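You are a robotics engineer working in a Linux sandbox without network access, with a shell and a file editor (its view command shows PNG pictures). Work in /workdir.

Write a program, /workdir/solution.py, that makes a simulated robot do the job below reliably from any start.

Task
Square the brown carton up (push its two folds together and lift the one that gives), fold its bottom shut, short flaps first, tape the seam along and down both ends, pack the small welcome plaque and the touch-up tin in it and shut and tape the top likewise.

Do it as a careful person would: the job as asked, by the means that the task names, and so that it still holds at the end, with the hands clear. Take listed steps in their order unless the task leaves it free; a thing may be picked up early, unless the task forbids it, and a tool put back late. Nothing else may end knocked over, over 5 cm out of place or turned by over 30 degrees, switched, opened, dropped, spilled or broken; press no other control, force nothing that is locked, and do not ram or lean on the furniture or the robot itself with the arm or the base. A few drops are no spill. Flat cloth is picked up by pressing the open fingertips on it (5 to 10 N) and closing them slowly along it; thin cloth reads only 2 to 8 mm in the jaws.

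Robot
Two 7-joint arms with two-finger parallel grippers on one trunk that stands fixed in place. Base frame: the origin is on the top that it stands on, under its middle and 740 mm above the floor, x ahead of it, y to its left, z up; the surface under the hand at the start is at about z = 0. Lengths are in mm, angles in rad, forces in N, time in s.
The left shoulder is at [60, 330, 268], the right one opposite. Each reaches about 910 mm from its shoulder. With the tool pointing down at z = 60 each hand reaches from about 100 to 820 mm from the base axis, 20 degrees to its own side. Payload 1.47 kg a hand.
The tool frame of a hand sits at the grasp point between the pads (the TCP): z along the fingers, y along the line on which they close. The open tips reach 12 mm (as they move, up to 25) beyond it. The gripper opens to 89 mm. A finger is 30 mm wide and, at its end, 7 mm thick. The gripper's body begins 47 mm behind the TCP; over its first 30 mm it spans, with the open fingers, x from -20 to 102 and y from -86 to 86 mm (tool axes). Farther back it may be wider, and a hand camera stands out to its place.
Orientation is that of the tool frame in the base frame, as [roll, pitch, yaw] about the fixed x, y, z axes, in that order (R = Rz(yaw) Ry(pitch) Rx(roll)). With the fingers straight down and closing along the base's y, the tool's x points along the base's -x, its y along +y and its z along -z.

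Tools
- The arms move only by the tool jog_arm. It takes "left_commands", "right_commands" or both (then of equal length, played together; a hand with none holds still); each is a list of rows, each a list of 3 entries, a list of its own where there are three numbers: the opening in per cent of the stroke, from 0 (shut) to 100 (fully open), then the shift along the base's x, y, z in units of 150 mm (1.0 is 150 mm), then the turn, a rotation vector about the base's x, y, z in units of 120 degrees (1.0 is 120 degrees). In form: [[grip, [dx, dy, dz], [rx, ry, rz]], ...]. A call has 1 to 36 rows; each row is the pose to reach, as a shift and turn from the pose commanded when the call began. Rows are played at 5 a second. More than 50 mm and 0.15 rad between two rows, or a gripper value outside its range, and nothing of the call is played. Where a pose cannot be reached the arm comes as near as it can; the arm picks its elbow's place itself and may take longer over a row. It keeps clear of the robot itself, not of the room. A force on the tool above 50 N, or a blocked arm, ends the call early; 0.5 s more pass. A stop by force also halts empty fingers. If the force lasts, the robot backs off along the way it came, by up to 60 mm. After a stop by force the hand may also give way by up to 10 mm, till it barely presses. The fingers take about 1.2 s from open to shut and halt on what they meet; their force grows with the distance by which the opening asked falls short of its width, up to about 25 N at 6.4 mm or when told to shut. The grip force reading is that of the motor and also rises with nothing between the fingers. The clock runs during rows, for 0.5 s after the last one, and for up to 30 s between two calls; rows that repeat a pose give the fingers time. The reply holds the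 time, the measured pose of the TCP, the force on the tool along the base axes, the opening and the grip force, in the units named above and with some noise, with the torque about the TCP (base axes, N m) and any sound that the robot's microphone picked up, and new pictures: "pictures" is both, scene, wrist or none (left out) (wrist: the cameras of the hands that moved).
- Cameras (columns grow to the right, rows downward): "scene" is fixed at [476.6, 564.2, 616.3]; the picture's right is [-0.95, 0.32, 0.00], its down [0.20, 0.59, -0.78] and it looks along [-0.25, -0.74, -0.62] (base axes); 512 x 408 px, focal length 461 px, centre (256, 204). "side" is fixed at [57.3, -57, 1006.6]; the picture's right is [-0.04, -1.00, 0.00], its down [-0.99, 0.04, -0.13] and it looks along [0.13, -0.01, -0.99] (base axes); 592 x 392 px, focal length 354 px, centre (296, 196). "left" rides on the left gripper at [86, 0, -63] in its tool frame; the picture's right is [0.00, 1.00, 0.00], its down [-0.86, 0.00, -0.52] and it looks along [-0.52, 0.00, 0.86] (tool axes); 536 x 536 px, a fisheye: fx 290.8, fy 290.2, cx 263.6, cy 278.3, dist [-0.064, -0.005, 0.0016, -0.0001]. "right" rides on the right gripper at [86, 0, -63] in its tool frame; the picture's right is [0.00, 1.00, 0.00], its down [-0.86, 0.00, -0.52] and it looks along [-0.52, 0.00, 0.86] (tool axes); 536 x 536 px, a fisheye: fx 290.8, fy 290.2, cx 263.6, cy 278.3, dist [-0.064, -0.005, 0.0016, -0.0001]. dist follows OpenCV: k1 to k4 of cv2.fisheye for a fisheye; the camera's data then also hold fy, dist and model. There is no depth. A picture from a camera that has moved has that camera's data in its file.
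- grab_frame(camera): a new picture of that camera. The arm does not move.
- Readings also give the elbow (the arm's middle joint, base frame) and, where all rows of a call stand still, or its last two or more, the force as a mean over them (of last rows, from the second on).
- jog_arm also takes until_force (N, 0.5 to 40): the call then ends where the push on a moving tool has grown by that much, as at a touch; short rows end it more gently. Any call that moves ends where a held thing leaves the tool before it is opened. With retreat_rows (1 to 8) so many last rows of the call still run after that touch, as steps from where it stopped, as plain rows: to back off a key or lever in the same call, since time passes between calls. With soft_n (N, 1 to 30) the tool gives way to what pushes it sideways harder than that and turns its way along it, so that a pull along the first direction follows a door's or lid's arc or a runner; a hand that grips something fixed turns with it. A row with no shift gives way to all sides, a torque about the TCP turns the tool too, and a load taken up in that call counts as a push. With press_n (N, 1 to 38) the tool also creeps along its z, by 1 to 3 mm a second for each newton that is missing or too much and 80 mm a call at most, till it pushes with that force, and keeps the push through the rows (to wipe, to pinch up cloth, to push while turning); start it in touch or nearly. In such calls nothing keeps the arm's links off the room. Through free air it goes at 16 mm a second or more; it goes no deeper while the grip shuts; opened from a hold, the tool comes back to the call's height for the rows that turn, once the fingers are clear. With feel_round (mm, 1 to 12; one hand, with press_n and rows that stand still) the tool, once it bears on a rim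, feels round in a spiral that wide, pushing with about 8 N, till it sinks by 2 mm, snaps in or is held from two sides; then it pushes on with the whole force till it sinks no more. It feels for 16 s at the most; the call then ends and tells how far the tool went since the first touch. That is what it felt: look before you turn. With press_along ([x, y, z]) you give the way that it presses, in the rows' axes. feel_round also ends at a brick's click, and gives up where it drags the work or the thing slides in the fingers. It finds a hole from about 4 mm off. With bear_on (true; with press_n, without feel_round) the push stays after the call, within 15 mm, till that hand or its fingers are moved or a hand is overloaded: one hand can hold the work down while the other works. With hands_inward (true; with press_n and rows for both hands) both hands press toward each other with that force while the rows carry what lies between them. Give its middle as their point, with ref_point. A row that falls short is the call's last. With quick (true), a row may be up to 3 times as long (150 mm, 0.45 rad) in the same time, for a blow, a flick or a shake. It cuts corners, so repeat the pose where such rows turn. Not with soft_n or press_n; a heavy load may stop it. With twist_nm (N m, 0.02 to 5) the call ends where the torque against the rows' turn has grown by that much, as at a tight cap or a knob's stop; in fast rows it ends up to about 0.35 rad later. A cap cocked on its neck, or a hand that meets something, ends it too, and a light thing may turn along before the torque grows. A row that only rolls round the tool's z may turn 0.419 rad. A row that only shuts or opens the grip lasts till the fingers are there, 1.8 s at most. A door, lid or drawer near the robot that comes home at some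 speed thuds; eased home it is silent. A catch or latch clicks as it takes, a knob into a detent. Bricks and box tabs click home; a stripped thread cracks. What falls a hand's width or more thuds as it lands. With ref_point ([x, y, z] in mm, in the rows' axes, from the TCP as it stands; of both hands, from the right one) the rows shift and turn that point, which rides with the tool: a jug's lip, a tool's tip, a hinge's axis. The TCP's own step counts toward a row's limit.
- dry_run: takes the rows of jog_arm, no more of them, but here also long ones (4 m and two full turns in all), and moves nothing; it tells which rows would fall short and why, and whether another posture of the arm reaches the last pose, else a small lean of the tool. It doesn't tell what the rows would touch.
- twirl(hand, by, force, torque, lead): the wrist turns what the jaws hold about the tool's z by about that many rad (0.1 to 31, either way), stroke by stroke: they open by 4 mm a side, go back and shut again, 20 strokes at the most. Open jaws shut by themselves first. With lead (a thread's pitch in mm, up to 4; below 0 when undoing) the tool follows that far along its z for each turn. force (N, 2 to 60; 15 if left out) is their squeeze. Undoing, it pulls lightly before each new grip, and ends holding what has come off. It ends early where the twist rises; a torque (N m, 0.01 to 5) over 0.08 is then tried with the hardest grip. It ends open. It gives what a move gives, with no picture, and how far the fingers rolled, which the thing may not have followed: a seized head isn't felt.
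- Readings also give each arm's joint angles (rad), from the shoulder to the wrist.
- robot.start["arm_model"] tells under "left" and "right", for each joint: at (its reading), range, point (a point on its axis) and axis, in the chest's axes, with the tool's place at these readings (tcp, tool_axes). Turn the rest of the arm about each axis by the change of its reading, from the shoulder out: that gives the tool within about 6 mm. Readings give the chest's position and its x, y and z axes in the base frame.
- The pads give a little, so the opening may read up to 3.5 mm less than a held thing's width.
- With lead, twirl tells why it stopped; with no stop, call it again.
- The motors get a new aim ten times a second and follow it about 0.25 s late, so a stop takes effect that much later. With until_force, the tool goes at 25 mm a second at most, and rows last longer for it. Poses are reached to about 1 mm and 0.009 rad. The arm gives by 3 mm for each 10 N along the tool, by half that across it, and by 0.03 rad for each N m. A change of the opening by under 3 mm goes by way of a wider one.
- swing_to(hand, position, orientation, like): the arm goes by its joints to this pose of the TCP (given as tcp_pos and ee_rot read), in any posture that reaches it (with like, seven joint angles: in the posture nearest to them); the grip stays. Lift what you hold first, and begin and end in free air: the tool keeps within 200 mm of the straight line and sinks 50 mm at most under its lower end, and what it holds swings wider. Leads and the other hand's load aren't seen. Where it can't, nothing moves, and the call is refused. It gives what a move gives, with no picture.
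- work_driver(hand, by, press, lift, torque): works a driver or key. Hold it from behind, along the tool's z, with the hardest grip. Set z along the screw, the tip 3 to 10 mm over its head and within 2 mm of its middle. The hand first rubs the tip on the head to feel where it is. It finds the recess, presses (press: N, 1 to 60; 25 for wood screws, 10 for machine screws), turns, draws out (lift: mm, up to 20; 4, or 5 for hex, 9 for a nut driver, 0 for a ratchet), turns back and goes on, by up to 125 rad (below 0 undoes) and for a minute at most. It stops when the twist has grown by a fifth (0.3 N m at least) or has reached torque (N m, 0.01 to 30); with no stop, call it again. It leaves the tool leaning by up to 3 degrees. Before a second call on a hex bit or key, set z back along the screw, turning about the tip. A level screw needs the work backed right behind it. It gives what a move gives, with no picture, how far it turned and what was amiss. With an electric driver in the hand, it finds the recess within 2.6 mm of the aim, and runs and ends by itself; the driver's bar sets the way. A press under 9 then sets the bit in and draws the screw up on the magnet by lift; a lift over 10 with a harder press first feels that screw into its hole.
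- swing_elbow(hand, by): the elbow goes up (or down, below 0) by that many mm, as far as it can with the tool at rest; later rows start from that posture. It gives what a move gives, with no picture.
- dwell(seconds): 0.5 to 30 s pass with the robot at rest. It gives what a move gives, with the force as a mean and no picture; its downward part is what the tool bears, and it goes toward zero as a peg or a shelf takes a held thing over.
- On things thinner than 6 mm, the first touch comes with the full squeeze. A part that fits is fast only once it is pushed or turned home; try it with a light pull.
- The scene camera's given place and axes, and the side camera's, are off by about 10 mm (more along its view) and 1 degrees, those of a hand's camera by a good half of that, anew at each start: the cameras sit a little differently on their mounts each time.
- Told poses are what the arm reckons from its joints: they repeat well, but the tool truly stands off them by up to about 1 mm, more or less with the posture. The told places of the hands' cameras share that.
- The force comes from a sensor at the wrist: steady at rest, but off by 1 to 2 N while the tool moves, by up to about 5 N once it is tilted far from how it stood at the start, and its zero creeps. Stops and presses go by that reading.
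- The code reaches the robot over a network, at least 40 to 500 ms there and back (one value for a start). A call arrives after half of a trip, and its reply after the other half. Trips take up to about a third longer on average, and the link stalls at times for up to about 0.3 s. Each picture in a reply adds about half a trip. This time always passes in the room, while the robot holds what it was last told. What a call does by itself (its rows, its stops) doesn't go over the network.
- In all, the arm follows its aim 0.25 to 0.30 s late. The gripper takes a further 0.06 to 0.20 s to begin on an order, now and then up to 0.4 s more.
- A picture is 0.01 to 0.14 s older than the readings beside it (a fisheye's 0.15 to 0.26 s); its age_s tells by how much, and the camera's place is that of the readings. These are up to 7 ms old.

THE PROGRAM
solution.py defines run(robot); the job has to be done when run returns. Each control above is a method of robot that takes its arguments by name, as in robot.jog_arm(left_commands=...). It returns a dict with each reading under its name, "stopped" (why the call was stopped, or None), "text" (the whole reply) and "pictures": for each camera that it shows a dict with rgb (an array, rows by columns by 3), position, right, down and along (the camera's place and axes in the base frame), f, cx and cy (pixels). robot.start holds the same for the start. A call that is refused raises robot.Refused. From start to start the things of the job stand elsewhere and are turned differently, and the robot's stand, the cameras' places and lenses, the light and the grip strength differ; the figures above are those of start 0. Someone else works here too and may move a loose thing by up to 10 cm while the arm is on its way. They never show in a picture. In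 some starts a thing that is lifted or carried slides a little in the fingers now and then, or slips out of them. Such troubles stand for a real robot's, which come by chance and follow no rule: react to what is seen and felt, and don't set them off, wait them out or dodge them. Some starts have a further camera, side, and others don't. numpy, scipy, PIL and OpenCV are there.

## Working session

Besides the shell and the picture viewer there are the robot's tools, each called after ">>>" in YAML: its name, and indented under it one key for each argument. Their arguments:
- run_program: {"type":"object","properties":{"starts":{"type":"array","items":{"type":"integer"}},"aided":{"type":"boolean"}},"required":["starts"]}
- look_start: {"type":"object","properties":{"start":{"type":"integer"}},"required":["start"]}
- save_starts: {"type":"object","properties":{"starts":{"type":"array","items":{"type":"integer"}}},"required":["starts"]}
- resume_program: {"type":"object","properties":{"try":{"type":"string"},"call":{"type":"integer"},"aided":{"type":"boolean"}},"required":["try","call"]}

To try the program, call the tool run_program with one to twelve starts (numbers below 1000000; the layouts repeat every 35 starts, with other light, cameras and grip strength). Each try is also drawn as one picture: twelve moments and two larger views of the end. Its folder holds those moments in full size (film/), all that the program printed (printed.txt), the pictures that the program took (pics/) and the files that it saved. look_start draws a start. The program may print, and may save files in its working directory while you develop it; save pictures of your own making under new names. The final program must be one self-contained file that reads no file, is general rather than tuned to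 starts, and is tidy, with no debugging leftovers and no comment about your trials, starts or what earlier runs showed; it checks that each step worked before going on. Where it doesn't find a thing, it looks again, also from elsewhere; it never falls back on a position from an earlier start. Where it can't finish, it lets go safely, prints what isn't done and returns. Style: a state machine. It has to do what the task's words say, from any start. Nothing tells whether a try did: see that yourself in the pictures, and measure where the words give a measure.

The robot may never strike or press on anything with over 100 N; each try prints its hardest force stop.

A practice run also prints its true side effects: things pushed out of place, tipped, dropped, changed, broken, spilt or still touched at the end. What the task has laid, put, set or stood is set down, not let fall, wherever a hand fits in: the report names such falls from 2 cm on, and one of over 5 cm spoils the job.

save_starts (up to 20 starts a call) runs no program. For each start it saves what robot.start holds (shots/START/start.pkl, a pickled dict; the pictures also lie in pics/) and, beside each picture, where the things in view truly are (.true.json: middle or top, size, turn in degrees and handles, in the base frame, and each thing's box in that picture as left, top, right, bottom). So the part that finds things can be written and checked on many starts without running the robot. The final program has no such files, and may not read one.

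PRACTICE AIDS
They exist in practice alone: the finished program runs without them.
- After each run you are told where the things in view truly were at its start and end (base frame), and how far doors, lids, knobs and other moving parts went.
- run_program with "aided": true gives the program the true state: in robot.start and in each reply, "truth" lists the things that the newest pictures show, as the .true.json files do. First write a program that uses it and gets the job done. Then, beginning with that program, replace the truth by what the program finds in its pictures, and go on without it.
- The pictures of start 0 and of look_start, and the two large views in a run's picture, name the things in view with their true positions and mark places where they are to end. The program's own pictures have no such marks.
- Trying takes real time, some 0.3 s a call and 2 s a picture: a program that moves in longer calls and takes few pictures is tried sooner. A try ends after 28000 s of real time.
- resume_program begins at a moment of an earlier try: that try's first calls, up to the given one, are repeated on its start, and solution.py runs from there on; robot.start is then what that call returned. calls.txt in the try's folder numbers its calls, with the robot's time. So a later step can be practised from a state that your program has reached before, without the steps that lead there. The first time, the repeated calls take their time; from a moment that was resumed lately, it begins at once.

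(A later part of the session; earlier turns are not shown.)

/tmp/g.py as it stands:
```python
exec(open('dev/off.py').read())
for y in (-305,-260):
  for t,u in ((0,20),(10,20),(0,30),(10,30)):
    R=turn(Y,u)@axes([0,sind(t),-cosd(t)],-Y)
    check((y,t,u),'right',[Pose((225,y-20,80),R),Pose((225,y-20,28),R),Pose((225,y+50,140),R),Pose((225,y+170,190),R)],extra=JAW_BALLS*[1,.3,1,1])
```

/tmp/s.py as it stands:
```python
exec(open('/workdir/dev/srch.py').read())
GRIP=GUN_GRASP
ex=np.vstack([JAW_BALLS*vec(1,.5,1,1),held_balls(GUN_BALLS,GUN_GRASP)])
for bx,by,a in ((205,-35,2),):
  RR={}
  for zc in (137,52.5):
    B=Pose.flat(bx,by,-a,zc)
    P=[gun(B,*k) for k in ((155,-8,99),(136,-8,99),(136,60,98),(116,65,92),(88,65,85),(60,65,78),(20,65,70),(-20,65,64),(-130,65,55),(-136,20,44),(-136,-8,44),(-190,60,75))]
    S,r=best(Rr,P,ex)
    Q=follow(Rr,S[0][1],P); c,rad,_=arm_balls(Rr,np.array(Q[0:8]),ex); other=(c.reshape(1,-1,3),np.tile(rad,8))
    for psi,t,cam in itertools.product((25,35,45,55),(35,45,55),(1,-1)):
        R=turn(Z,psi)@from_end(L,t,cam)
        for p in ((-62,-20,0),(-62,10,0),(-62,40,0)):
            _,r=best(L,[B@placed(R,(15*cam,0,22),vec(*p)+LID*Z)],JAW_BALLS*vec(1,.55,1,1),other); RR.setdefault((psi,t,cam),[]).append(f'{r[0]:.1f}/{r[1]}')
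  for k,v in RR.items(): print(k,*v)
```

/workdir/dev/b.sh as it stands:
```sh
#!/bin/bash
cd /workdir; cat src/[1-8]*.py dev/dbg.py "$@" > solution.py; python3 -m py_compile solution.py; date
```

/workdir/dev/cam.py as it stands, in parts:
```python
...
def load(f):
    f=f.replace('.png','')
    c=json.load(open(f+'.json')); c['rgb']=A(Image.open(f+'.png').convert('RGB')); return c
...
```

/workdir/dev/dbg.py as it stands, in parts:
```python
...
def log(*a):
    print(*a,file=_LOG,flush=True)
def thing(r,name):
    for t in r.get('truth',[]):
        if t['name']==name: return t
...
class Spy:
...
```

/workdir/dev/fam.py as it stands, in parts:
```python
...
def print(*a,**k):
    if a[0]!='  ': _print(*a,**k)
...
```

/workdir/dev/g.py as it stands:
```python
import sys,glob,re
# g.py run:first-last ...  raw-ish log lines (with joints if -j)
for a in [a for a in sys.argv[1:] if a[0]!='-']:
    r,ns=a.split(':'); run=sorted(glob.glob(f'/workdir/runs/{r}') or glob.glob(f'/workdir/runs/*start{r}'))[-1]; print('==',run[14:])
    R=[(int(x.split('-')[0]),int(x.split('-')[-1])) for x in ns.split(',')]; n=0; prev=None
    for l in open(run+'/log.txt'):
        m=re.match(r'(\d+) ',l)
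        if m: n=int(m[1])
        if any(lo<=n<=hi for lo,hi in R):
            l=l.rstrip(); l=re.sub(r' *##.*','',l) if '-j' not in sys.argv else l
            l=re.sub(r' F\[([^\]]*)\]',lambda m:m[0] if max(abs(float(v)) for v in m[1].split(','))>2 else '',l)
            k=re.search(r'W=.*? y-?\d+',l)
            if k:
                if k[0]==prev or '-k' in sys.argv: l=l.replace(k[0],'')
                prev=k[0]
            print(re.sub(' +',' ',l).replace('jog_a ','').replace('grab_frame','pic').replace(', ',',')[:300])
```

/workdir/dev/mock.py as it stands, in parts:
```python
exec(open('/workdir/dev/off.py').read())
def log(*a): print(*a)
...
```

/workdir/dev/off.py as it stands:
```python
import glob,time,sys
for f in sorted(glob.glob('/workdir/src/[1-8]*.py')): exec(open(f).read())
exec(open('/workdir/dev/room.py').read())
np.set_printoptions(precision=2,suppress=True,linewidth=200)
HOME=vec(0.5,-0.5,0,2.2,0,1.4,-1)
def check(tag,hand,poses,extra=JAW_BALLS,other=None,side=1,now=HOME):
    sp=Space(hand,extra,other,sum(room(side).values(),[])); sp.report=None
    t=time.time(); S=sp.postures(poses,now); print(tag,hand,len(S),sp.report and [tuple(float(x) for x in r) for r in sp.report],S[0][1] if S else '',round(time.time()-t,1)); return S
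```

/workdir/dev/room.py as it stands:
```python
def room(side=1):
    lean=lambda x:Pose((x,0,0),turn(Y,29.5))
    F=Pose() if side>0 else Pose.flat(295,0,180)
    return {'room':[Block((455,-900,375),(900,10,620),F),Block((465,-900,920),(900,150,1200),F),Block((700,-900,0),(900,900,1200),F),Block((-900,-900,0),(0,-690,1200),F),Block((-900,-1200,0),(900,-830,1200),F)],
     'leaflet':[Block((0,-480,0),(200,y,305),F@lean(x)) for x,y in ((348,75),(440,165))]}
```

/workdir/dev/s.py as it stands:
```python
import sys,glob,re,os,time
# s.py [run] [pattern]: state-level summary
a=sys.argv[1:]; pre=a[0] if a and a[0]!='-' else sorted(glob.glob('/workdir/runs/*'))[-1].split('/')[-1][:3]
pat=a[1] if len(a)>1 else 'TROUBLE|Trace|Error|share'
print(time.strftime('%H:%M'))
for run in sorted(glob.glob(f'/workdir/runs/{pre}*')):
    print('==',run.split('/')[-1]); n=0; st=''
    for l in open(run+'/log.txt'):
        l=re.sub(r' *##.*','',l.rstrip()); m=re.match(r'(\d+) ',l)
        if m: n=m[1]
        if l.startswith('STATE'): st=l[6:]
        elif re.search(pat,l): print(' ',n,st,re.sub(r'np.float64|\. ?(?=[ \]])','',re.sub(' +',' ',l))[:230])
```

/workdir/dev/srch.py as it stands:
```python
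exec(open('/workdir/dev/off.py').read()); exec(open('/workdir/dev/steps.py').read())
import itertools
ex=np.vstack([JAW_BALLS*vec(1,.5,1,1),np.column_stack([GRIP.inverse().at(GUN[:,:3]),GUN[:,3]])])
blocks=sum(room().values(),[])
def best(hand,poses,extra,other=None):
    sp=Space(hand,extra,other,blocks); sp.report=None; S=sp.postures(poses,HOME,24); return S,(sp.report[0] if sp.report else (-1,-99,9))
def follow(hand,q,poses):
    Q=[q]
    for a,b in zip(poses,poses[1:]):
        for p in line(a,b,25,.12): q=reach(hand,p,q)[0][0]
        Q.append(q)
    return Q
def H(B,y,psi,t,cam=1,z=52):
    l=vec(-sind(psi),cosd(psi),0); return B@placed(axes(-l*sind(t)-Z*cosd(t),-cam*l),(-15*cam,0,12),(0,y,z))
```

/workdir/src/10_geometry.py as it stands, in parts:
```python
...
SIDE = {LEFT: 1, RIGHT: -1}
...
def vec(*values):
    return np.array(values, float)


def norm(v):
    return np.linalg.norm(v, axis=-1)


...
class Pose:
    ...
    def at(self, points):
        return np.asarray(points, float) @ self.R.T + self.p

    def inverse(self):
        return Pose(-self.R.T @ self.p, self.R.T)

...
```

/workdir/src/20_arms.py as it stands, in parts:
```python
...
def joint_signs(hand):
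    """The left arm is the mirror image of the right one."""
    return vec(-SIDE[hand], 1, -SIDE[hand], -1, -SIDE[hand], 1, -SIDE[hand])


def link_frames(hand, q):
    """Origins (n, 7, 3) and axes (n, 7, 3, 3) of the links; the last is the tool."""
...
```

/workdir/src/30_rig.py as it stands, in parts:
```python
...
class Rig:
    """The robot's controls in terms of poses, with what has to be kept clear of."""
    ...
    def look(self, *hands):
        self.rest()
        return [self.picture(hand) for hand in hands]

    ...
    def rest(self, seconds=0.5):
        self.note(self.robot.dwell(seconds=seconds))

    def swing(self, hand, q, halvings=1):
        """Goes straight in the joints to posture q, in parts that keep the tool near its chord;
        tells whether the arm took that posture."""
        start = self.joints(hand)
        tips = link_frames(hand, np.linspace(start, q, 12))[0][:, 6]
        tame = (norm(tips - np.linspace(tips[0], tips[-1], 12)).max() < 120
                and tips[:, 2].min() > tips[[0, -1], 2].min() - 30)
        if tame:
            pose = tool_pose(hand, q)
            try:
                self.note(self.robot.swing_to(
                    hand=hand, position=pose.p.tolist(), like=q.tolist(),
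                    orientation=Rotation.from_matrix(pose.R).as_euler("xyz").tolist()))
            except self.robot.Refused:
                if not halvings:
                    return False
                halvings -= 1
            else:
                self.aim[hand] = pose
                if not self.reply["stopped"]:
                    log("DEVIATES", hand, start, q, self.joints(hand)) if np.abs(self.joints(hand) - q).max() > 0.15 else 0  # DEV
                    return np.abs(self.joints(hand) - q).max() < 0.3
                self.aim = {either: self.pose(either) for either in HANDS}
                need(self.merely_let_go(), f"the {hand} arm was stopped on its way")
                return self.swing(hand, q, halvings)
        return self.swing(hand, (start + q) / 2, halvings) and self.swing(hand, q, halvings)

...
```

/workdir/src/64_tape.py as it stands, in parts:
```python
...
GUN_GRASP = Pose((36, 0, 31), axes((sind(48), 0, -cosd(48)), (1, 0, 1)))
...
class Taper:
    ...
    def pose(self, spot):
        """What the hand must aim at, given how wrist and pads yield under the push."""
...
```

View /workdir/runs/049_start12/film.png

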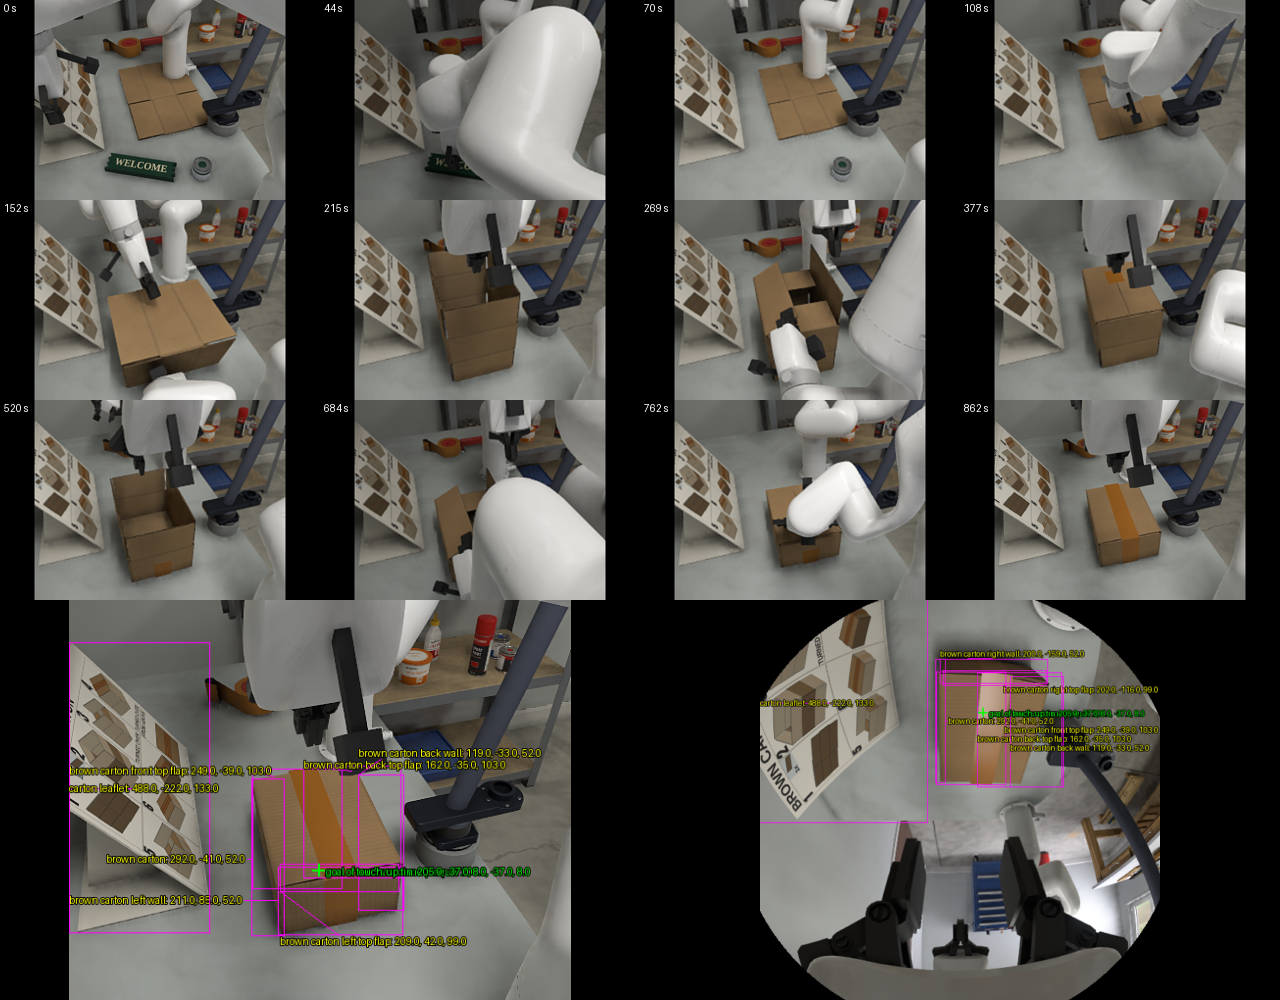

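```bash
cd /workdir && export OMP_NUM_THREADS=1 && cat > /tmp/d.py <<'EOF'
exec(open('/workdir/dev/off.py').read())
def feats(h,q):
    o,f=link_frames(h,q); spin=f[...,2]*joint_signs(h)[:,None]; J=np.concatenate([np.cross(spin,o[:,6:]-o)/300,spin],2)[0].T
    s=np.linalg.svd(J)[1]; return o[0,6]*vec(1,SIDE[h],1),f[0,6,:,2]*vec(1,SIDE[h],1),s[-1],o[0,3]*vec(1,SIDE[h],1),o[0,4]*vec(1,SIDE[h],1)
good=[];bad=[]
for f in sorted(glob.glob('/workdir/runs/049*/log.txt')):
    L=open(f).read().split('\n')
    for l,n in zip(L,L[1:]):
        if l.startswith('DEVIATES'):
            h=l.split()[1]; a,b,c=[np.array(x.split(),float) for x in re.findall(r'\[([^\]]*)\]',l)]; bad.append((h,a,b,np.abs(c-b).max()))
        elif 'REFUSED' in l:
            b=l.split('##')[1]; bad.append((b.split()[0],None,np.array(eval(b[b.index('['):])),9))
        elif ' swing ' in l and not n.startswith('DEV') and len(re.findall(r' [LR]\[',l))==1:
            good.append((LEFT if ' L[' in l else RIGHT,np.array(eval(re.findall(r'\[[^\]]*\]',l.split('##')[1])[0]))))
print(len(good),len(bad))
for h,a,b,d in sorted(bad,key=lambda x:x[3]):
    p,z,s,e,w=feats(h,b); print(h[0],'%.1f'%d,p.round().astype(int),z.round(1),'sv %.2f'%s,'wrist',w.round().astype(int),'r %.0f'%norm(w[:2]-(60,330)))
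R=np.array([norm(feats(h,q)[4][:2]-(60,330)) for h,q in good]); S=np.array([feats(h,q)[2] for h,q in good])
print(np.percentile(R,[0,1,5,25,50]),np.percentile(S,[0,1,5,25,50]))
EOF
python3 /tmp/d.py
```

```text
892 40
r 0.2 [ 61 528 304] [ 0.7 -0.  -0.7] sv 0.53 wrist [-146  465  446] r 246
r 0.2 [ 50 529 304] [ 0.7 -0.  -0.7] sv 0.53 wrist [-158  471  446] r 260
r 0.2 [ 99 600 302] [ 0.7 -0.  -0.7] sv 0.51 wrist [-115  541  434] r 274
r 0.2 [ 95 601 305] [ 0.7  0.  -0.7] sv 0.51 wrist [-118  537  436] r 273
l 0.2 [407 313 237] [-0.5 -0.1 -0.9] sv 0.45 wrist [459 342 488] r 399
l 0.3 [291 414 322] [-0.2 -0.9 -0.3] sv 0.13 wrist [297 635 457] r 386
l 0.4 [374 392 504] [ 0.6  0.8 -0.1] sv 0.43 wrist [173 230 502] r 151
l 0.4 [225 490 374] [ 0.7 -0.5  0.6] sv 0.13 wrist [  7 594 281] r 269
l 0.4 [284 183 436] [ 0.  -0.9 -0.4] sv 0.49 wrist [212 421 504] r 177
l 0.5 [210 502 386] [ 0.7 -0.4  0.6] sv 0.15 wrist [ -9 590 281] r 269
r 0.5 [ 43 312 496] [ 0.5 -0.8 -0.4] sv 0.58 wrist [-142  480  563] r 251
r 0.5 [222 256 505] [-0.  -1.  -0.2] sv 0.48 wrist [155 501 553] r 196
r 0.5 [-113  443  420] [ 1.  -0.3 -0.1] sv 0.52 wrist [-371  437  419] r 445
r 0.5 [-61 497 487] [ 0.7 -0.2 -0.7] sv 0.44 wrist [-263  484  648] r 357
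r 0.6 [192 143 347] [-0.6 -0.7  0.4] sv 0.26 wrist [323 363 316] r 265
l 0.8 [246 281 427] [ 0.3 -0.6 -0.7] sv 0.52 wrist [127 462 568] r 148
r 0.9 [163 224 619] [ 0.3 -0.8 -0.5] sv 0.45 wrist [ 54 445 697] r 115
r 1.0 [ 85 111 470] [-0.9 -0.3  0.3] sv 0.38 wrist [292 261 432] r 242
r 1.0 [194 144 353] [-0.6 -0.7  0.4] sv 0.26 wrist [322 367 320] r 264
r 1.1 [182 205 556] [ 0.4 -0.5 -0.7] sv 0.53 wrist [  8 310 716] r 56
r 1.7 [168 274 463] [ 0.5 -0.5 -0.7] sv 0.54 wrist [-28 386 589] r 104
r 1.9 [159  58 494] [ 0.3 -0.9 -0.4] sv 0.45 wrist [ 27 278 530] r 62
r 2.4 [315 166 471] [ 0.6 -0.5 -0.7] sv 0.48 wrist [134 315 579] r 76
l 2.6 [204 104 604] [ 0.2 -0.8 -0.6] sv 0.44 wrist [120 333 689] r 60
l 2.7 [284 227 409] [ 0.8 -0.1 -0.6] sv 0.46 wrist [ 79 317 536] r 23
r 3.3 [129 148 466] [ 0.  -0.6 -0.8] sv 0.54 wrist [ 51 309 652] r 23
r 3.4 [ 68 172 520] [-0.4 -0.8 -0.5] sv 0.53 wrist [ 99 412 609] r 91
r 4.2 [248  13 553] [-0.1 -1.   0.1] sv 0.30 wrist [190 264 541] r 145
l 9.0 [224 490 375] [ 0.7 -0.5  0.6] sv 0.13 wrist [  6 594 281] r 269
r 9.0 [317  39 559] [ 0.5 -0.9 -0.1] sv 0.20 wrist [156 229 630] r 140
r 9.0 [-39 533 494] [ 0.4 -0.1  0.9] sv 0.30 wrist [-163  481  273] r 269
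r 9.0 [121 473 539] [ 0.4 -0.6  0.7] sv 0.30 wrist [-47 567 367] r 260
r 9.0 [-35 476 618] [ 0.6  0.3 -0.7] sv 0.37 wrist [-229  361  745] r 291
l 9.0 [210 502 385] [ 0.7 -0.4  0.6] sv 0.15 wrist [ -9 590 281] r 269
l 9.0 [416 345 370] [ 0.4 -0.7  0.6] sv 0.44 wrist [255 516 262] r 269
r 9.0 [181 203 557] [ 0.4 -0.5 -0.7] sv 0.53 wrist [  6 309 715] r 58
l 9.0 [552 255 130] [ 0.3 -0.  -0.9] sv 0.27 wrist [402 225 338] r 358
r 9.0 [294 170 343] [-0.2 -0.9  0.4] sv 0.25 wrist [309 425 305] r 267
r 9.0 [294 170 343] [-0.2 -0.9  0.4] sv 0.25 wrist [309 425 305] r 267
r 9.0 [354 227 320] [ 0.1 -0.9  0.4] sv 0.08 wrist [289 474 282] r 271
[ 21.2   81.48 121.01 145.59 198.98] [0.05 0.14 0.26 0.41 0.48]
```

```bash
cd /workdir && export OMP_NUM_THREADS=1 && cat > /tmp/d2.py <<'EOF'
src=open('/tmp/d.py').read().split('print(len(good)')[0]; exec(src)
def F(h,q):
    p,z,s,e,w=feats(h,q); return e[2]-p[2],z[2],norm(w[:2]-(60,330)),e[2]-w[2]
print([(round(d,1),round(F(h,b)[0]),round(F(h,b)[3])) for h,a,b,d in sorted(bad,key=lambda x:x[3]) if F(h,b)[1]<.25].__repr__().replace('np.float64',''))
G=np.array([F(h,q) for h,q in good]); print(np.percentile(G,[0,.5,1,2,5,10,50,95,99,100],axis=0).T)
EOF
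python3 /tmp/d2.py; python3 dev/g.py -k 3:24-27,36-41,188-236 | cut -c1-200
```

```text
[((0.2), -16, -158), ((0.2), -20, -161), ((0.2), -12, -144), ((0.2), -17, -149), ((0.2), 323, 72), ((0.3), 239, 104), ((0.4), -115, -112), ((0.4), -74, -142), ((0.5), -180, -247), ((0.5), -34, -82), ((0.5), -114, -113), ((0.5), -65, -226), ((0.8), -91, -232), ((0.9), -217, -296), ((1.1), -128, -288), ((1.7), -138, -263), ((1.9), -163, -199), ((2.4), -43, -152), ((2.6), -155, -239), ((2.7), -53, -181), ((3.3), -56, -242), ((3.4), -128, -217), ((4.2), -92, -80), (9, -77, -149), (9, -214, -341), (9, -130, -289), (9, 400, 192)]
[[-548.82 -354.31 -205.27  -36.67   30.63   78.43  184.69  414.79  453.07  457.03]
 [  -1.     -1.     -1.     -1.     -1.     -0.98   -0.93    0.11    0.3     0.71]
 [  21.2    66.22   81.48   95.42  121.01  142.72  198.98  325.49  428.61  490.73]
 [-344.3  -271.45 -235.29 -207.74 -160.5  -140.57  -24.57  270.26  323.94  336.09]]
== 049_start3
24 51.5 L[313,176,30] w52 
25 53.5 L[314,176,130] w52 
26 swing_to REFUSED it found no way there; nothing moved
26 swing 56.1 L[385,230,321] w0 !! heard: thud | stopped (left hand): the held thing left the tool; the commanded pose is now the measured one
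TROUBLE the left arm was stopped on its way
STATE clear_bench
27 swing 61.5 L[260,150,400] w0 
36 76.2 L[339,166,84] w77 
37 79.1 L[339,167,30] w77 
38 81.2 L[339,167,30] w52 
39 83.3 L[339,167,116] w0 !! stopped in row 7 (left hand): the held thing left the tool; the commanded pose is now the measured one
40 84.1 L[339,166,130] w0 
TROUBLE the plaque is not in the hand
41 85.5 L[343,174,168] w0 
188 swing 357.2 R[310,-423,261] w49 
189 swing 360.4 R[128,-537,131] w49 
190 dwell 361.5 L[260,150,399] w89 R[128,-537,131] w49 
191 pic right
SEE tape gun [ 92. -533. -8.] match 0.97/162 1 err [0.3 0. ] 0.7
192 362.9 R[128,-538,86] w49 
193 365.8 R[128,-538,31] w49 
194 367.4 R[128,-538,31] w22 
195 369.4 R[128,-538,131] w0 
TROUBLE the tape gun is not in the hand
196 370.2 R[128,-538,131] w0 !! stopped in row 1 (right hand): the held thing left the tool; the commanded pose is now the measured one
197 371.6 R[109,-535,163] w0 
198 377.3 R[110,-535,290] w0 
STATE tack
199 swing 378.8 R[95,-533,464] w0 
200 swing 383.1 R[259,-150,400] w0 
201 dwell 384.2 L[260,150,399] w89 R[260,-150,400] w0 
202 pic left
203 pic right
SEE box [205. -37. -2. 86. 86. 35. 41.] match 0.86/410 2 err [-1.3 -2.1] -0.1
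204 386.4 R[259,-150,400] w48 
205 swing 389.3 R[300,-444,297] w48 
206 swing 392.3 R[128,-539,131] w48 
207 dwell 393.4 L[260,150,399] w89 R[128,-539,131] w48 
208 pic right
SEE tape gun [ 79. -535. -11.] match 0.94/156 1 err [ 0. -0.1] -0.1
209 swing 394.6 R[114,-542,131] w48 
210 dwell 395.8 L[260,150,399] w89 R[115,-542,131] w48 
211 pic right
SEE tape gun [ 79. -535. -11.] match 0.97/162 1 err [ 0.1 -0.1] -0.0
212 397.2 R[114,-543,86] w48 
213 400.0 R[115,-542,31] w48 
214 401.6 R[115,-542,31] w22 
215 403.9 R[114,-542,131] F[0.2,-0.8,-3.5] w22 
216 405.4 L[260,150,400] w89 
217 swing 410.2 L[207,47,368] w89 
218 swing 411.3 L[207,47,298] w89 
219 412.1 L[207,47,264] w89 
220 414.7 L[207,45,212] F[-1.8,-3.2,12.0] w91 
221 415.5 L[207,45,210] F[-1.7,-2.3,12.3] w91 
222 416.3 L[207,45,208] F[-1.4,-2.3,12.1] w91 
223 417.2 L[207,45,206] F[-1.6,-2.0,11.7] w91 
224 418.0 L[207,46,205] F[-1.4,-2.5,14.2] w91 
225 418.8 L[208,45,205] F[-1.5,-2.3,16.5] w91 
226 swing 421.3 L[208,45,205] F[-1.3,-2.5,17.2] w91 R[34,-472,521] F[-0.3,-1.0,-4.0] w22 
227 swing 422.7 L[208,45,205] F[-1.4,-2.5,17.0] w91 R[229,-358,500] F[-0.2,-0.9,-4.1] w22 
228 swing 424.3 L[208,45,205] F[-1.1,-3.2,16.8] w91 R[203,-148,463] F[-0.6,-0.8,-5.1] w22 
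229 425.7 L[208,45,205] F[-1.0,-2.6,16.9] w91 R[203,-150,392] F[-0.7,-0.5,-5.0] w22 
230 426.9 L[208,45,205] F[-1.1,-2.5,17.0] w91 R[203,-150,383] F[-0.8,-0.9,3.9] w22 
231 429.6 L[208,45,205] F[-0.7,-2.6,16.9] w91 R[202,-205,382] w22 
232 430.4 L[208,45,205] F[-0.7,-3.0,16.9] w91 R[202,-205,382] F[-0.7,-1.0,4.9] w22 
233 432.8 L[208,45,205] F[-1.0,-2.7,17.0] w91 R[200,-240,485] F[-0.8,-0.9,-5.5] w22 
234 434.3 L[207,48,231] F[-0.4,-1.0,3.5] w89 !! stopped in row 5 (left hand): the held thing left the tool; the commanded pose is now the measured one
235 435.9 L[206,48,286] w89 
TROUBLE no tape came off the gun
STATE tack
236 swing 440.2 L[260,150,401] w89 
```

```bash
cd /workdir && ls runs/049_start3/view_2[3-9]* | tr '\n' ' '; ls runs/049_start12/view_{19,20}* | tr '\n' ' '; python3 dev/g.py -k 12:186-196 | cut -c1-200;  python3 dev/g.py 3:229-235 | cut -c1-200; grep -c "heard" runs/049_start3/log.txt
```

```text
runs/049_start3/view_238.pkl runs/049_start3/view_259.pkl runs/049_start12/view_197.pkl == 049_start12
186 swing 352.9 L[208,46,205] F[-0.2,-1.5,16.9] w91 R[211,-423,500] F[-1.1,-0.3,-4.0] w22 
187 swing 355.4 L[208,46,205] F[-0.2,-0.6,17.1] w91 R[203,-150,464] F[-0.6,-0.4,-4.4] w22 
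188 357.6 L[208,46,205] F[-0.2,-0.8,17.1] w91 R[204,-150,393] F[-0.4,-0.4,-4.3] w22 
189 358.9 L[208,46,205] F[-0.5,-0.7,17.0] w91 R[204,-149,382] F[-0.6,0.2,-3.0] w22 
190 360.2 L[208,46,205] F[0.0,-0.8,17.0] w91 R[204,-150,380] F[-0.7,-1.3,6.1] w22 !! heard: rip
191 362.9 L[208,46,205] F[0.2,-1.2,17.0] w91 R[202,-204,378] F[-0.5,0.6,3.6] w22 !! heard: rip
192 365.4 L[208,46,205] F[0.1,-1.1,17.1] w91 R[200,-239,486] F[-0.3,0.0,-4.6] w22 !! heard: snap
193 366.7 L[207,48,213] w89 !! stopped in row 4 (left hand): the held thing left the tool; the commanded pose is now the measured one
194 368.8 L[207,48,287] w89 
STATE tape
195 swing 373.1 L[260,151,400] w89 
196 dwell 374.3 L[260,150,400] w89 R[201,-238,486] F[-0.3,0.0,-4.8] w22 
== 049_start3
229 425.7 L[208,45,205] F[-1.0,-2.6,16.9] w91 R[203,-150,392] F[-0.7,-0.5,-5.0] w22 W=90 bB=90 fB=90 lB=90 rB=90 K[209,-35,136] p90 r-0 y-2
230 426.9 L[208,45,205] F[-1.1,-2.5,17.0] w91 R[203,-150,383] F[-0.8,-0.9,3.9] w22 W=90 bB=90 fB=90 lB=90 rB=90 K[209,-35,136] p90 r0 y-2
231 429.6 L[208,45,205] F[-0.7,-2.6,16.9] w91 R[202,-205,382] w22 
232 430.4 L[208,45,205] F[-0.7,-3.0,16.9] w91 R[202,-205,382] F[-0.7,-1.0,4.9] w22 
233 432.8 L[208,45,205] F[-1.0,-2.7,17.0] w91 R[200,-240,485] F[-0.8,-0.9,-5.5] w22 W=90 bB=90 fB=90 lB=90 rB=90 K[209,-35,136] p90 r-0 y-2
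234 434.3 L[207,48,231] F[-0.4,-1.0,3.5] w89 W=90 bB=64 fB=61 lB=88 rB=88 K[208,-35,136] p90 r-0 y-1 !! stopped in row 5 (left hand): the held thing left the tool; the commanded pose is now the measur
235 435.9 L[206,48,286] w89 W=90 bB=53 fB=53 lB=88 rB=88 K[208,-34,137] p90 r0 y-1
TROUBLE no tape came off the gun
STATE tack
1ls: cannot access 'runs/049_start12/view_20*': No such file or directory
```

View /workdir/runs/049_start3/film.png

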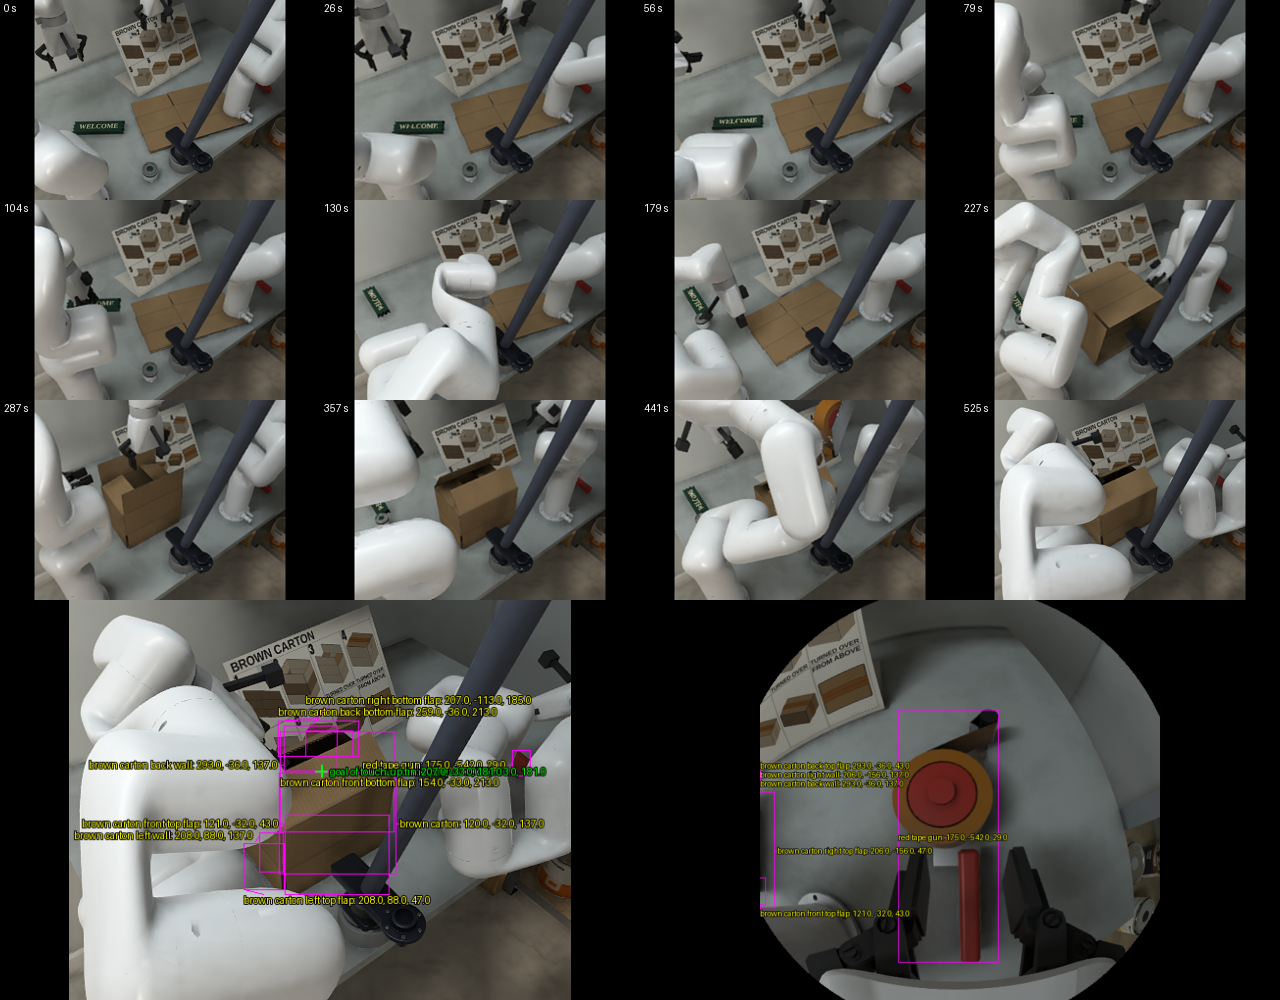

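```bash
cd /workdir && grep -E "^(215|228|229|230|231|232|25[0-3]|28[4-9]|290) " runs/049_start3/log.txt | sed 's/W=.* y-\?[0-9]* //; s/L\[.*R\[/R[/; s/##.*\] \[/T[/' | cut -c1-150;  grep -E "^(17[5-9]|18[7-9]|19[01]) " runs/049_start12/log.txt | sed 's/W=.* y-\?[0-9]* //; s/L\[.*R\[/R[/; s/##.*\] \[/T[/' | cut -c1-150
```

```text
215 jog_a 403.9 R[114,-542,131] F[0.2,-0.8,-3.5] w22  T[0.05, 0.4, 0.11]
228 swing 424.3 R[203,-148,463] F[-0.6,-0.8,-5.1] w22  T[-0.14, -0.03, -0.11]
229 jog_a 425.7 R[203,-150,392] F[-0.7,-0.5,-5.0] w22  T[-0.18, -0.04, -0.09]
230 jog_a 426.9 R[203,-150,383] F[-0.8,-0.9,3.9] w22  T[0.51, 0.07, 0.0]
231 jog_a 429.6 R[202,-205,382] F[-0.7,0.3,1.6] w22  T[0.66, -0.04, -0.11]
232 jog_a 430.4 R[202,-205,382] F[-0.7,-1.0,4.9] w22  T[0.72, 0.03, -0.07]
250 jog_a 460.9 R[207,-149,383] F[-0.2,-1.3,1.8] w22  T[0.32, 0.08, -0.02]
251 jog_a 461.8 R[207,-150,382] F[-0.7,-1.9,4.1] w22  T[0.59, 0.08, -0.08]
252 jog_a 464.4 R[206,-204,381] F[-0.5,0.2,2.0] w22  T[0.7, 0.02, -0.07]
253 jog_a 465.2 R[207,-204,381] F[-0.5,-1.0,4.9] w22  T[0.75, 0.07, -0.06]
284 swing 518.6 R[114,-542,131] F[0.3,-0.6,-3.9] w22  T[0.02, 0.46, 0.09]
285 jog_a 519.8 R[113,-542,76] F[0.2,-0.2,-4.0] w22  T[-0.01, 0.41, 0.06]
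286 jog_a 521.6 R[115,-542,62] F[0.1,-1.0,-2.2] w22  !! stopped in row 6 (right hand): touch T[-0.06, 0.12, 0.1]
287 jog_a 523.0 R[115,-542,62] F[0.3,-0.9,-0.6] w43  T[0.06, 0.08, 0.11]
288 jog_a 524.7 R[115,-541,162] F[0.4,-0.1,0.0] w43  T[-0.01, 0.07, 0.04]
175 swing 337.9 L[207,48,299] F[0.3,-0.4,0.1] w89  T[0.04, 0.03, -0.04]
176 jog_a 338.8 L[207,48,263] F[0.4,-0.5,1.0] w89  T[0.07, -0.02, -0.05]
177 jog_a 341.5 L[207,46,212] F[-0.4,-1.2,12.1] w91  T[0.03, -0.02, -0.17]
178 jog_a 342.3 L[207,46,210] F[-0.6,-1.6,12.7] w91  T[0.14, -0.04, -0.19]
179 jog_a 343.2 L[207,46,208] F[-0.6,-1.4,12.6] w91  T[0.11, -0.05, -0.16]
187 swing 355.4 R[203,-150,464] F[-0.6,-0.4,-4.4] w22  T[-0.22, -0.03, -0.07]
188 jog_a 357.6 R[204,-150,393] F[-0.4,-0.4,-4.3] w22  T[-0.22, -0.04, -0.07]
189 jog_a 358.9 R[204,-149,382] F[-0.6,0.2,-3.0] w22  T[-0.09, 0.03, -0.02]
190 jog_a 360.2 R[204,-150,380] F[-0.7,-1.3,6.1] w22  !! heard: rip T[0.5, 0.03, -0.03]
191 jog_a 362.9 R[202,-204,378] F[-0.5,0.6,3.6] w22  !! heard: rip T[0.75, 0.02, -0.07]
```

```bash
cd /workdir && cat > dev/e6.py <<'EOF'
def run(robot):
    rig=Rig(Spy(robot))
    for cam in ('right','scene','left'):
        rig.rest(); r=rig.robot.grab_frame(camera=cam); t=thing(r,'red tape gun')
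        if t: print(cam,t); print(rig.pose(RIGHT).inverse().at(t['centre']),rig.pose(RIGHT).inverse().at(t['handles'][0]) if 'handles' in t else '',GUN_GRASP.inverse().at((0,0,29)),rig.pose(RIGHT).p); break
    rig.look(RIGHT)
EOF
dev/b.sh dev/e6.py; python3 -c "
import pickle;T=pickle.load(open('/workdir/dev/truth.pkl','rb'));print(T[5]['red tape gun'])"
```

```text
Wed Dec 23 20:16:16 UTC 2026
{'name': 'red tape gun', 'centre': [168.0, -582.0, 29.0], 'size': [307.0, 125.0, 58.0], 'yaw': 0.0, 'tilt': 0, 'foot_top_z': [0.0, 58.0], 'handles': [[74.0, -599.0, 29.0]]}
```

>>> resume_program:
  try: "049_start3"
  call: 230
  aided: true

```text
start 3: the program ran to its end; ended at 430 s after 4 calls; force stops 0; side effects: carton back bottom is still touched; carton front bottom is still touched; picture: runs/050_start3/film.png
truly, at the start (base frame, mm): brown carton middle [192.0, -76.0, 2.0], turned -106.0 degrees; small welcome plaque middle [308.0, 171.0, 10.0], turned -125.0 degrees; brown carton inside top [150.0, -64.0, 89.0], turned -106.0 degrees; touch-up tin middle [22.0, 124.0, 23.0], turned 66.0 degrees; carton leaflet middle [484.0, -251.0, 133.0], turned -84.0 degrees; brown carton front top flap middle [282.0, -103.0, 2.0], turned to 0.0 degrees (shut 90.0, open 0.0); brown carton left top flap middle [288.0, -68.0, 9.0], turned to 0.0 degrees (shut 90.0, open 0.0); brown carton back top flap middle [235.0, -266.0, 12.0], turned to 0.0 degrees (shut 90.0, open 0.0); brown carton left wall middle [202.0, -43.0, 9.0], turned to 2.0 degrees (shut 90.0, open 0.0); brown carton back wall middle [144.0, -239.0, 12.0], turned to 178.0 degrees (shut 90.0, open 0.0); brown carton left bottom flap middle [116.0, -17.0, 9.0], turned to 0.0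 degrees (shut 90.0, open 0.0)
truly, at the end (base frame, mm): brown carton middle [125.0, -18.0, 136.0], turned -90.0 degrees; small welcome plaque middle [558.0, 255.0, 10.0], turned 0.0 degrees; brown carton inside top [212.0, -18.0, 181.0], turned -90.0 degrees; touch-up tin middle [410.0, 275.0, 23.0], turned 115.0 degrees; brown carton left bottom flap middle [212.0, 61.0, 183.0], turned to 90.0 degrees (shut 90.0, open 0.0); brown carton front bottom flap middle [168.0, -18.0, 187.0], turned to 90.3 degrees (shut 90.0, open 0.0); brown carton back bottom flap middle [255.0, -17.0, 187.0], turned to 90.3 degrees (shut 90.0, open 0.0); brown carton left wall middle [212.0, 104.0, 136.0], turned to 90.1 degrees (shut 90.0, open 0.0); brown carton back wall middle [299.0, -17.0, 136.0], turned to 89.9 degrees (shut 90.0, open 0.0); brown carton right bottom flap middle [211.0, -96.0, 183.0], turned to 90.0 degrees (shut 90.0, open 0.0); brown carton left top flap middle [212.0, 104.0, 46.0], turned to 0.0 degrees (shut 90.0, open 0.0); brown carton front top flap middle [124.0, -18.0, 43.0], turned to -0.4 degrees (shut 90.0, open 0.0); brown carton back top flap middle [297.0, -17.0, 43.0], turned to 1.8 degrees (shut 90.0, open 0.0); brown carton right wall middle [212.0, -139.0, 136.0], turned to 90.1 degrees (shut 90.0, open 0.0); red tape gun middle [251.0, -276.0, 27.0], turned -148.0 degrees; carton leaflet middle [514.0, -247.0, 133.0], turned -89.0 degrees
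truly, parts that move: brown carton front top flap turns from 90 (shut) to 0 (open) degrees: 0 at the start, -0.5 to 2.4 on the way, -0.4 at the end; brown carton left top flap turns from 90 (shut) to 0 (open) degrees: 0 at the start, 0 to 0 on the way, 0 at the end; brown carton back top flap turns from 90 (shut) to 0 (open) degrees: 0 at the start, -0.3 to 1.9 on the way, 1.8 at the end; brown carton left wall turns from 90 (shut) to 0 (open) degrees: 2 at the start, 2 to 108.9 on the way, 90.1 at the end; brown carton back wall turns from 90 (shut) to 0 (open) degrees: 178 at the start, 71.1 to 178 on the way, 89.9 at the end; brown carton left bottom flap turns from 90 (shut) to 0 (open) degrees: 0 at the start, 0 to 148.6 on the way, 90 at the end; brown carton back bottom flap turns from 90 (shut) to 0 (open) degrees: 0 at the start, -1.5 to 90.3 on the way, 90.3 at the end; brown carton front bottom flap turns from 90 (shut) to 0 (open) degrees: 0 at the start, -1.5 to 90.3 on the way, 90.3 at the end
right {'name': 'red tape gun', 'centre': [251.0, -276.0, 27.0], 'size': [307.0, 125.0, 58.0], 'yaw': -148.0, 'tilt': 176, 'foot_top_z': [-13.0, 68.0], 'handles': [[339.0, -241.0, 21.0]]}
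[183.88 307.19 125.29] [266.29 279.61  87.18] [-25.57   0.   -25.41] [ 203.1 -149.3  381.3]
```

```bash
cd /workdir && python3 dev/s.py 049_start8 'TROUBLE|SEE tin' ; python3 dev/s.py 049_start33 'TROUBLE|SEE pla'; python3 dev/g.py -k 049_start33:273-277 | cut -c1-160; python3 dev/s.py 049 'SEE (pla|tin|tape)' | grep -v survey | awk '/==/{printf "\n%s ",$2;next}{sub(/ match.*/,""); sub(/.*SEE /,""); printf "%s ",$0}' | sed 's/tape gun/G/g; s/plaque/P/g; s/tin/T/g; s/ \[ */[/g'
```

```text
20:24
== 049_start8
  18 survey SEE tin [143 123 0] match 0.96/107 6 err [-0.3 1.2] 0.0
  18 survey SEE tin [143 123 0] match 0.97/107 6 err [-0.5 1.2] 0.0
  41 clear_bench SEE tin [142 123 0] match 1.00/24 1 err [-0.8 0.5] 0.0
  302 pack_tin SEE tin [409 275 -0] match 1.00/24 1 err [-0.5 0] 0.0
  307 pack_tin TROUBLE the tin is not in the hand
  317 pack_tin SEE tin [408 289 -0] match 1.00/24 1 err [-0.4 -0.7] 0.0
  320 pack_tin SEE tin [408 289 -0] match 1.00/24 1 err [-0.3 -0.7] 0.0
20:24
== 049_start33
  17 survey SEE plaque [148 100 6] match 0.96/286 6 err [ 2.7 -0.1] -0.2
  17 survey SEE plaque [147 100 6] match 0.96/284 6 err [ 2.3 -0.4] -0.1
  21 clear_bench SEE plaque [145 99 6] match 0.87/115 1 err [ 0.4 -1] -0.4
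  272 pack_plaque SEE plaque [562 255 180] match 0.97/115 1 err [1.6 0] -0.3
  277 pack_plaque TROUBLE the plaque is not in the hand
  288 pack_plaque SEE plaque [563 256 179] match 0.98/115 1 err [1.6 0.3] 0.2
== 049_start33
273 550.0 L[562,255,81] w77 
274 552.9 L[561,255,26] w77 
275 555.0 L[561,255,26] w52 
276 557.2 L[563,255,107] F[0.3,0.2,2.2] w0 !! stopped in row 7 (left hand): the held thing left the tool; the commanded pose is now the measured one
277 558.1 L[560,255,124] w0 
TROUBLE the plaque is not in the hand
20:24 
049_start1 P[291 177 119] T[110 174 -0] G[64 -598 20] P[561 254 180] T[410 275 45] G[65 -597 20] 
049_start12 P[301 84 153] T[140 150 -0] G[74 -599 0] P[559 254 180] T[409 273 -0] G[77 -598 0] 
049_start26 P[324 337 109] T[169 209 -0] 
049_start3 P[309 170 55] P[336 160 57] P[335 160 57] P[332 161 56] T[23 124 -0] G[92 -533 -8] G[79 -535 -11] G[79 -535 -11] 
049_start30 P[253 171 163] T[85 82 0] G[96 -612 2] P[561 254 -0] T[410 275 45] G[96 -612 3] 
049_start33 P[145 99 6] T[279 278 -0] G[33 -531 1] P[562 255 180] P[563 256 179] T[410 275 -0] G[38 -529 1] 
049_start5 P[70 184 12] T[134 91 0] G[76 -601 0] P[560 255 -0] T[411 275 45] G[77 -602 0] 
049_start8 P[334 84 171] T[142 123 0] G[29 -531 3] P[559 255 180] T[409 275 -0] T[408 289 -0] T[408 289 -0] G[29 -531 3] 
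```

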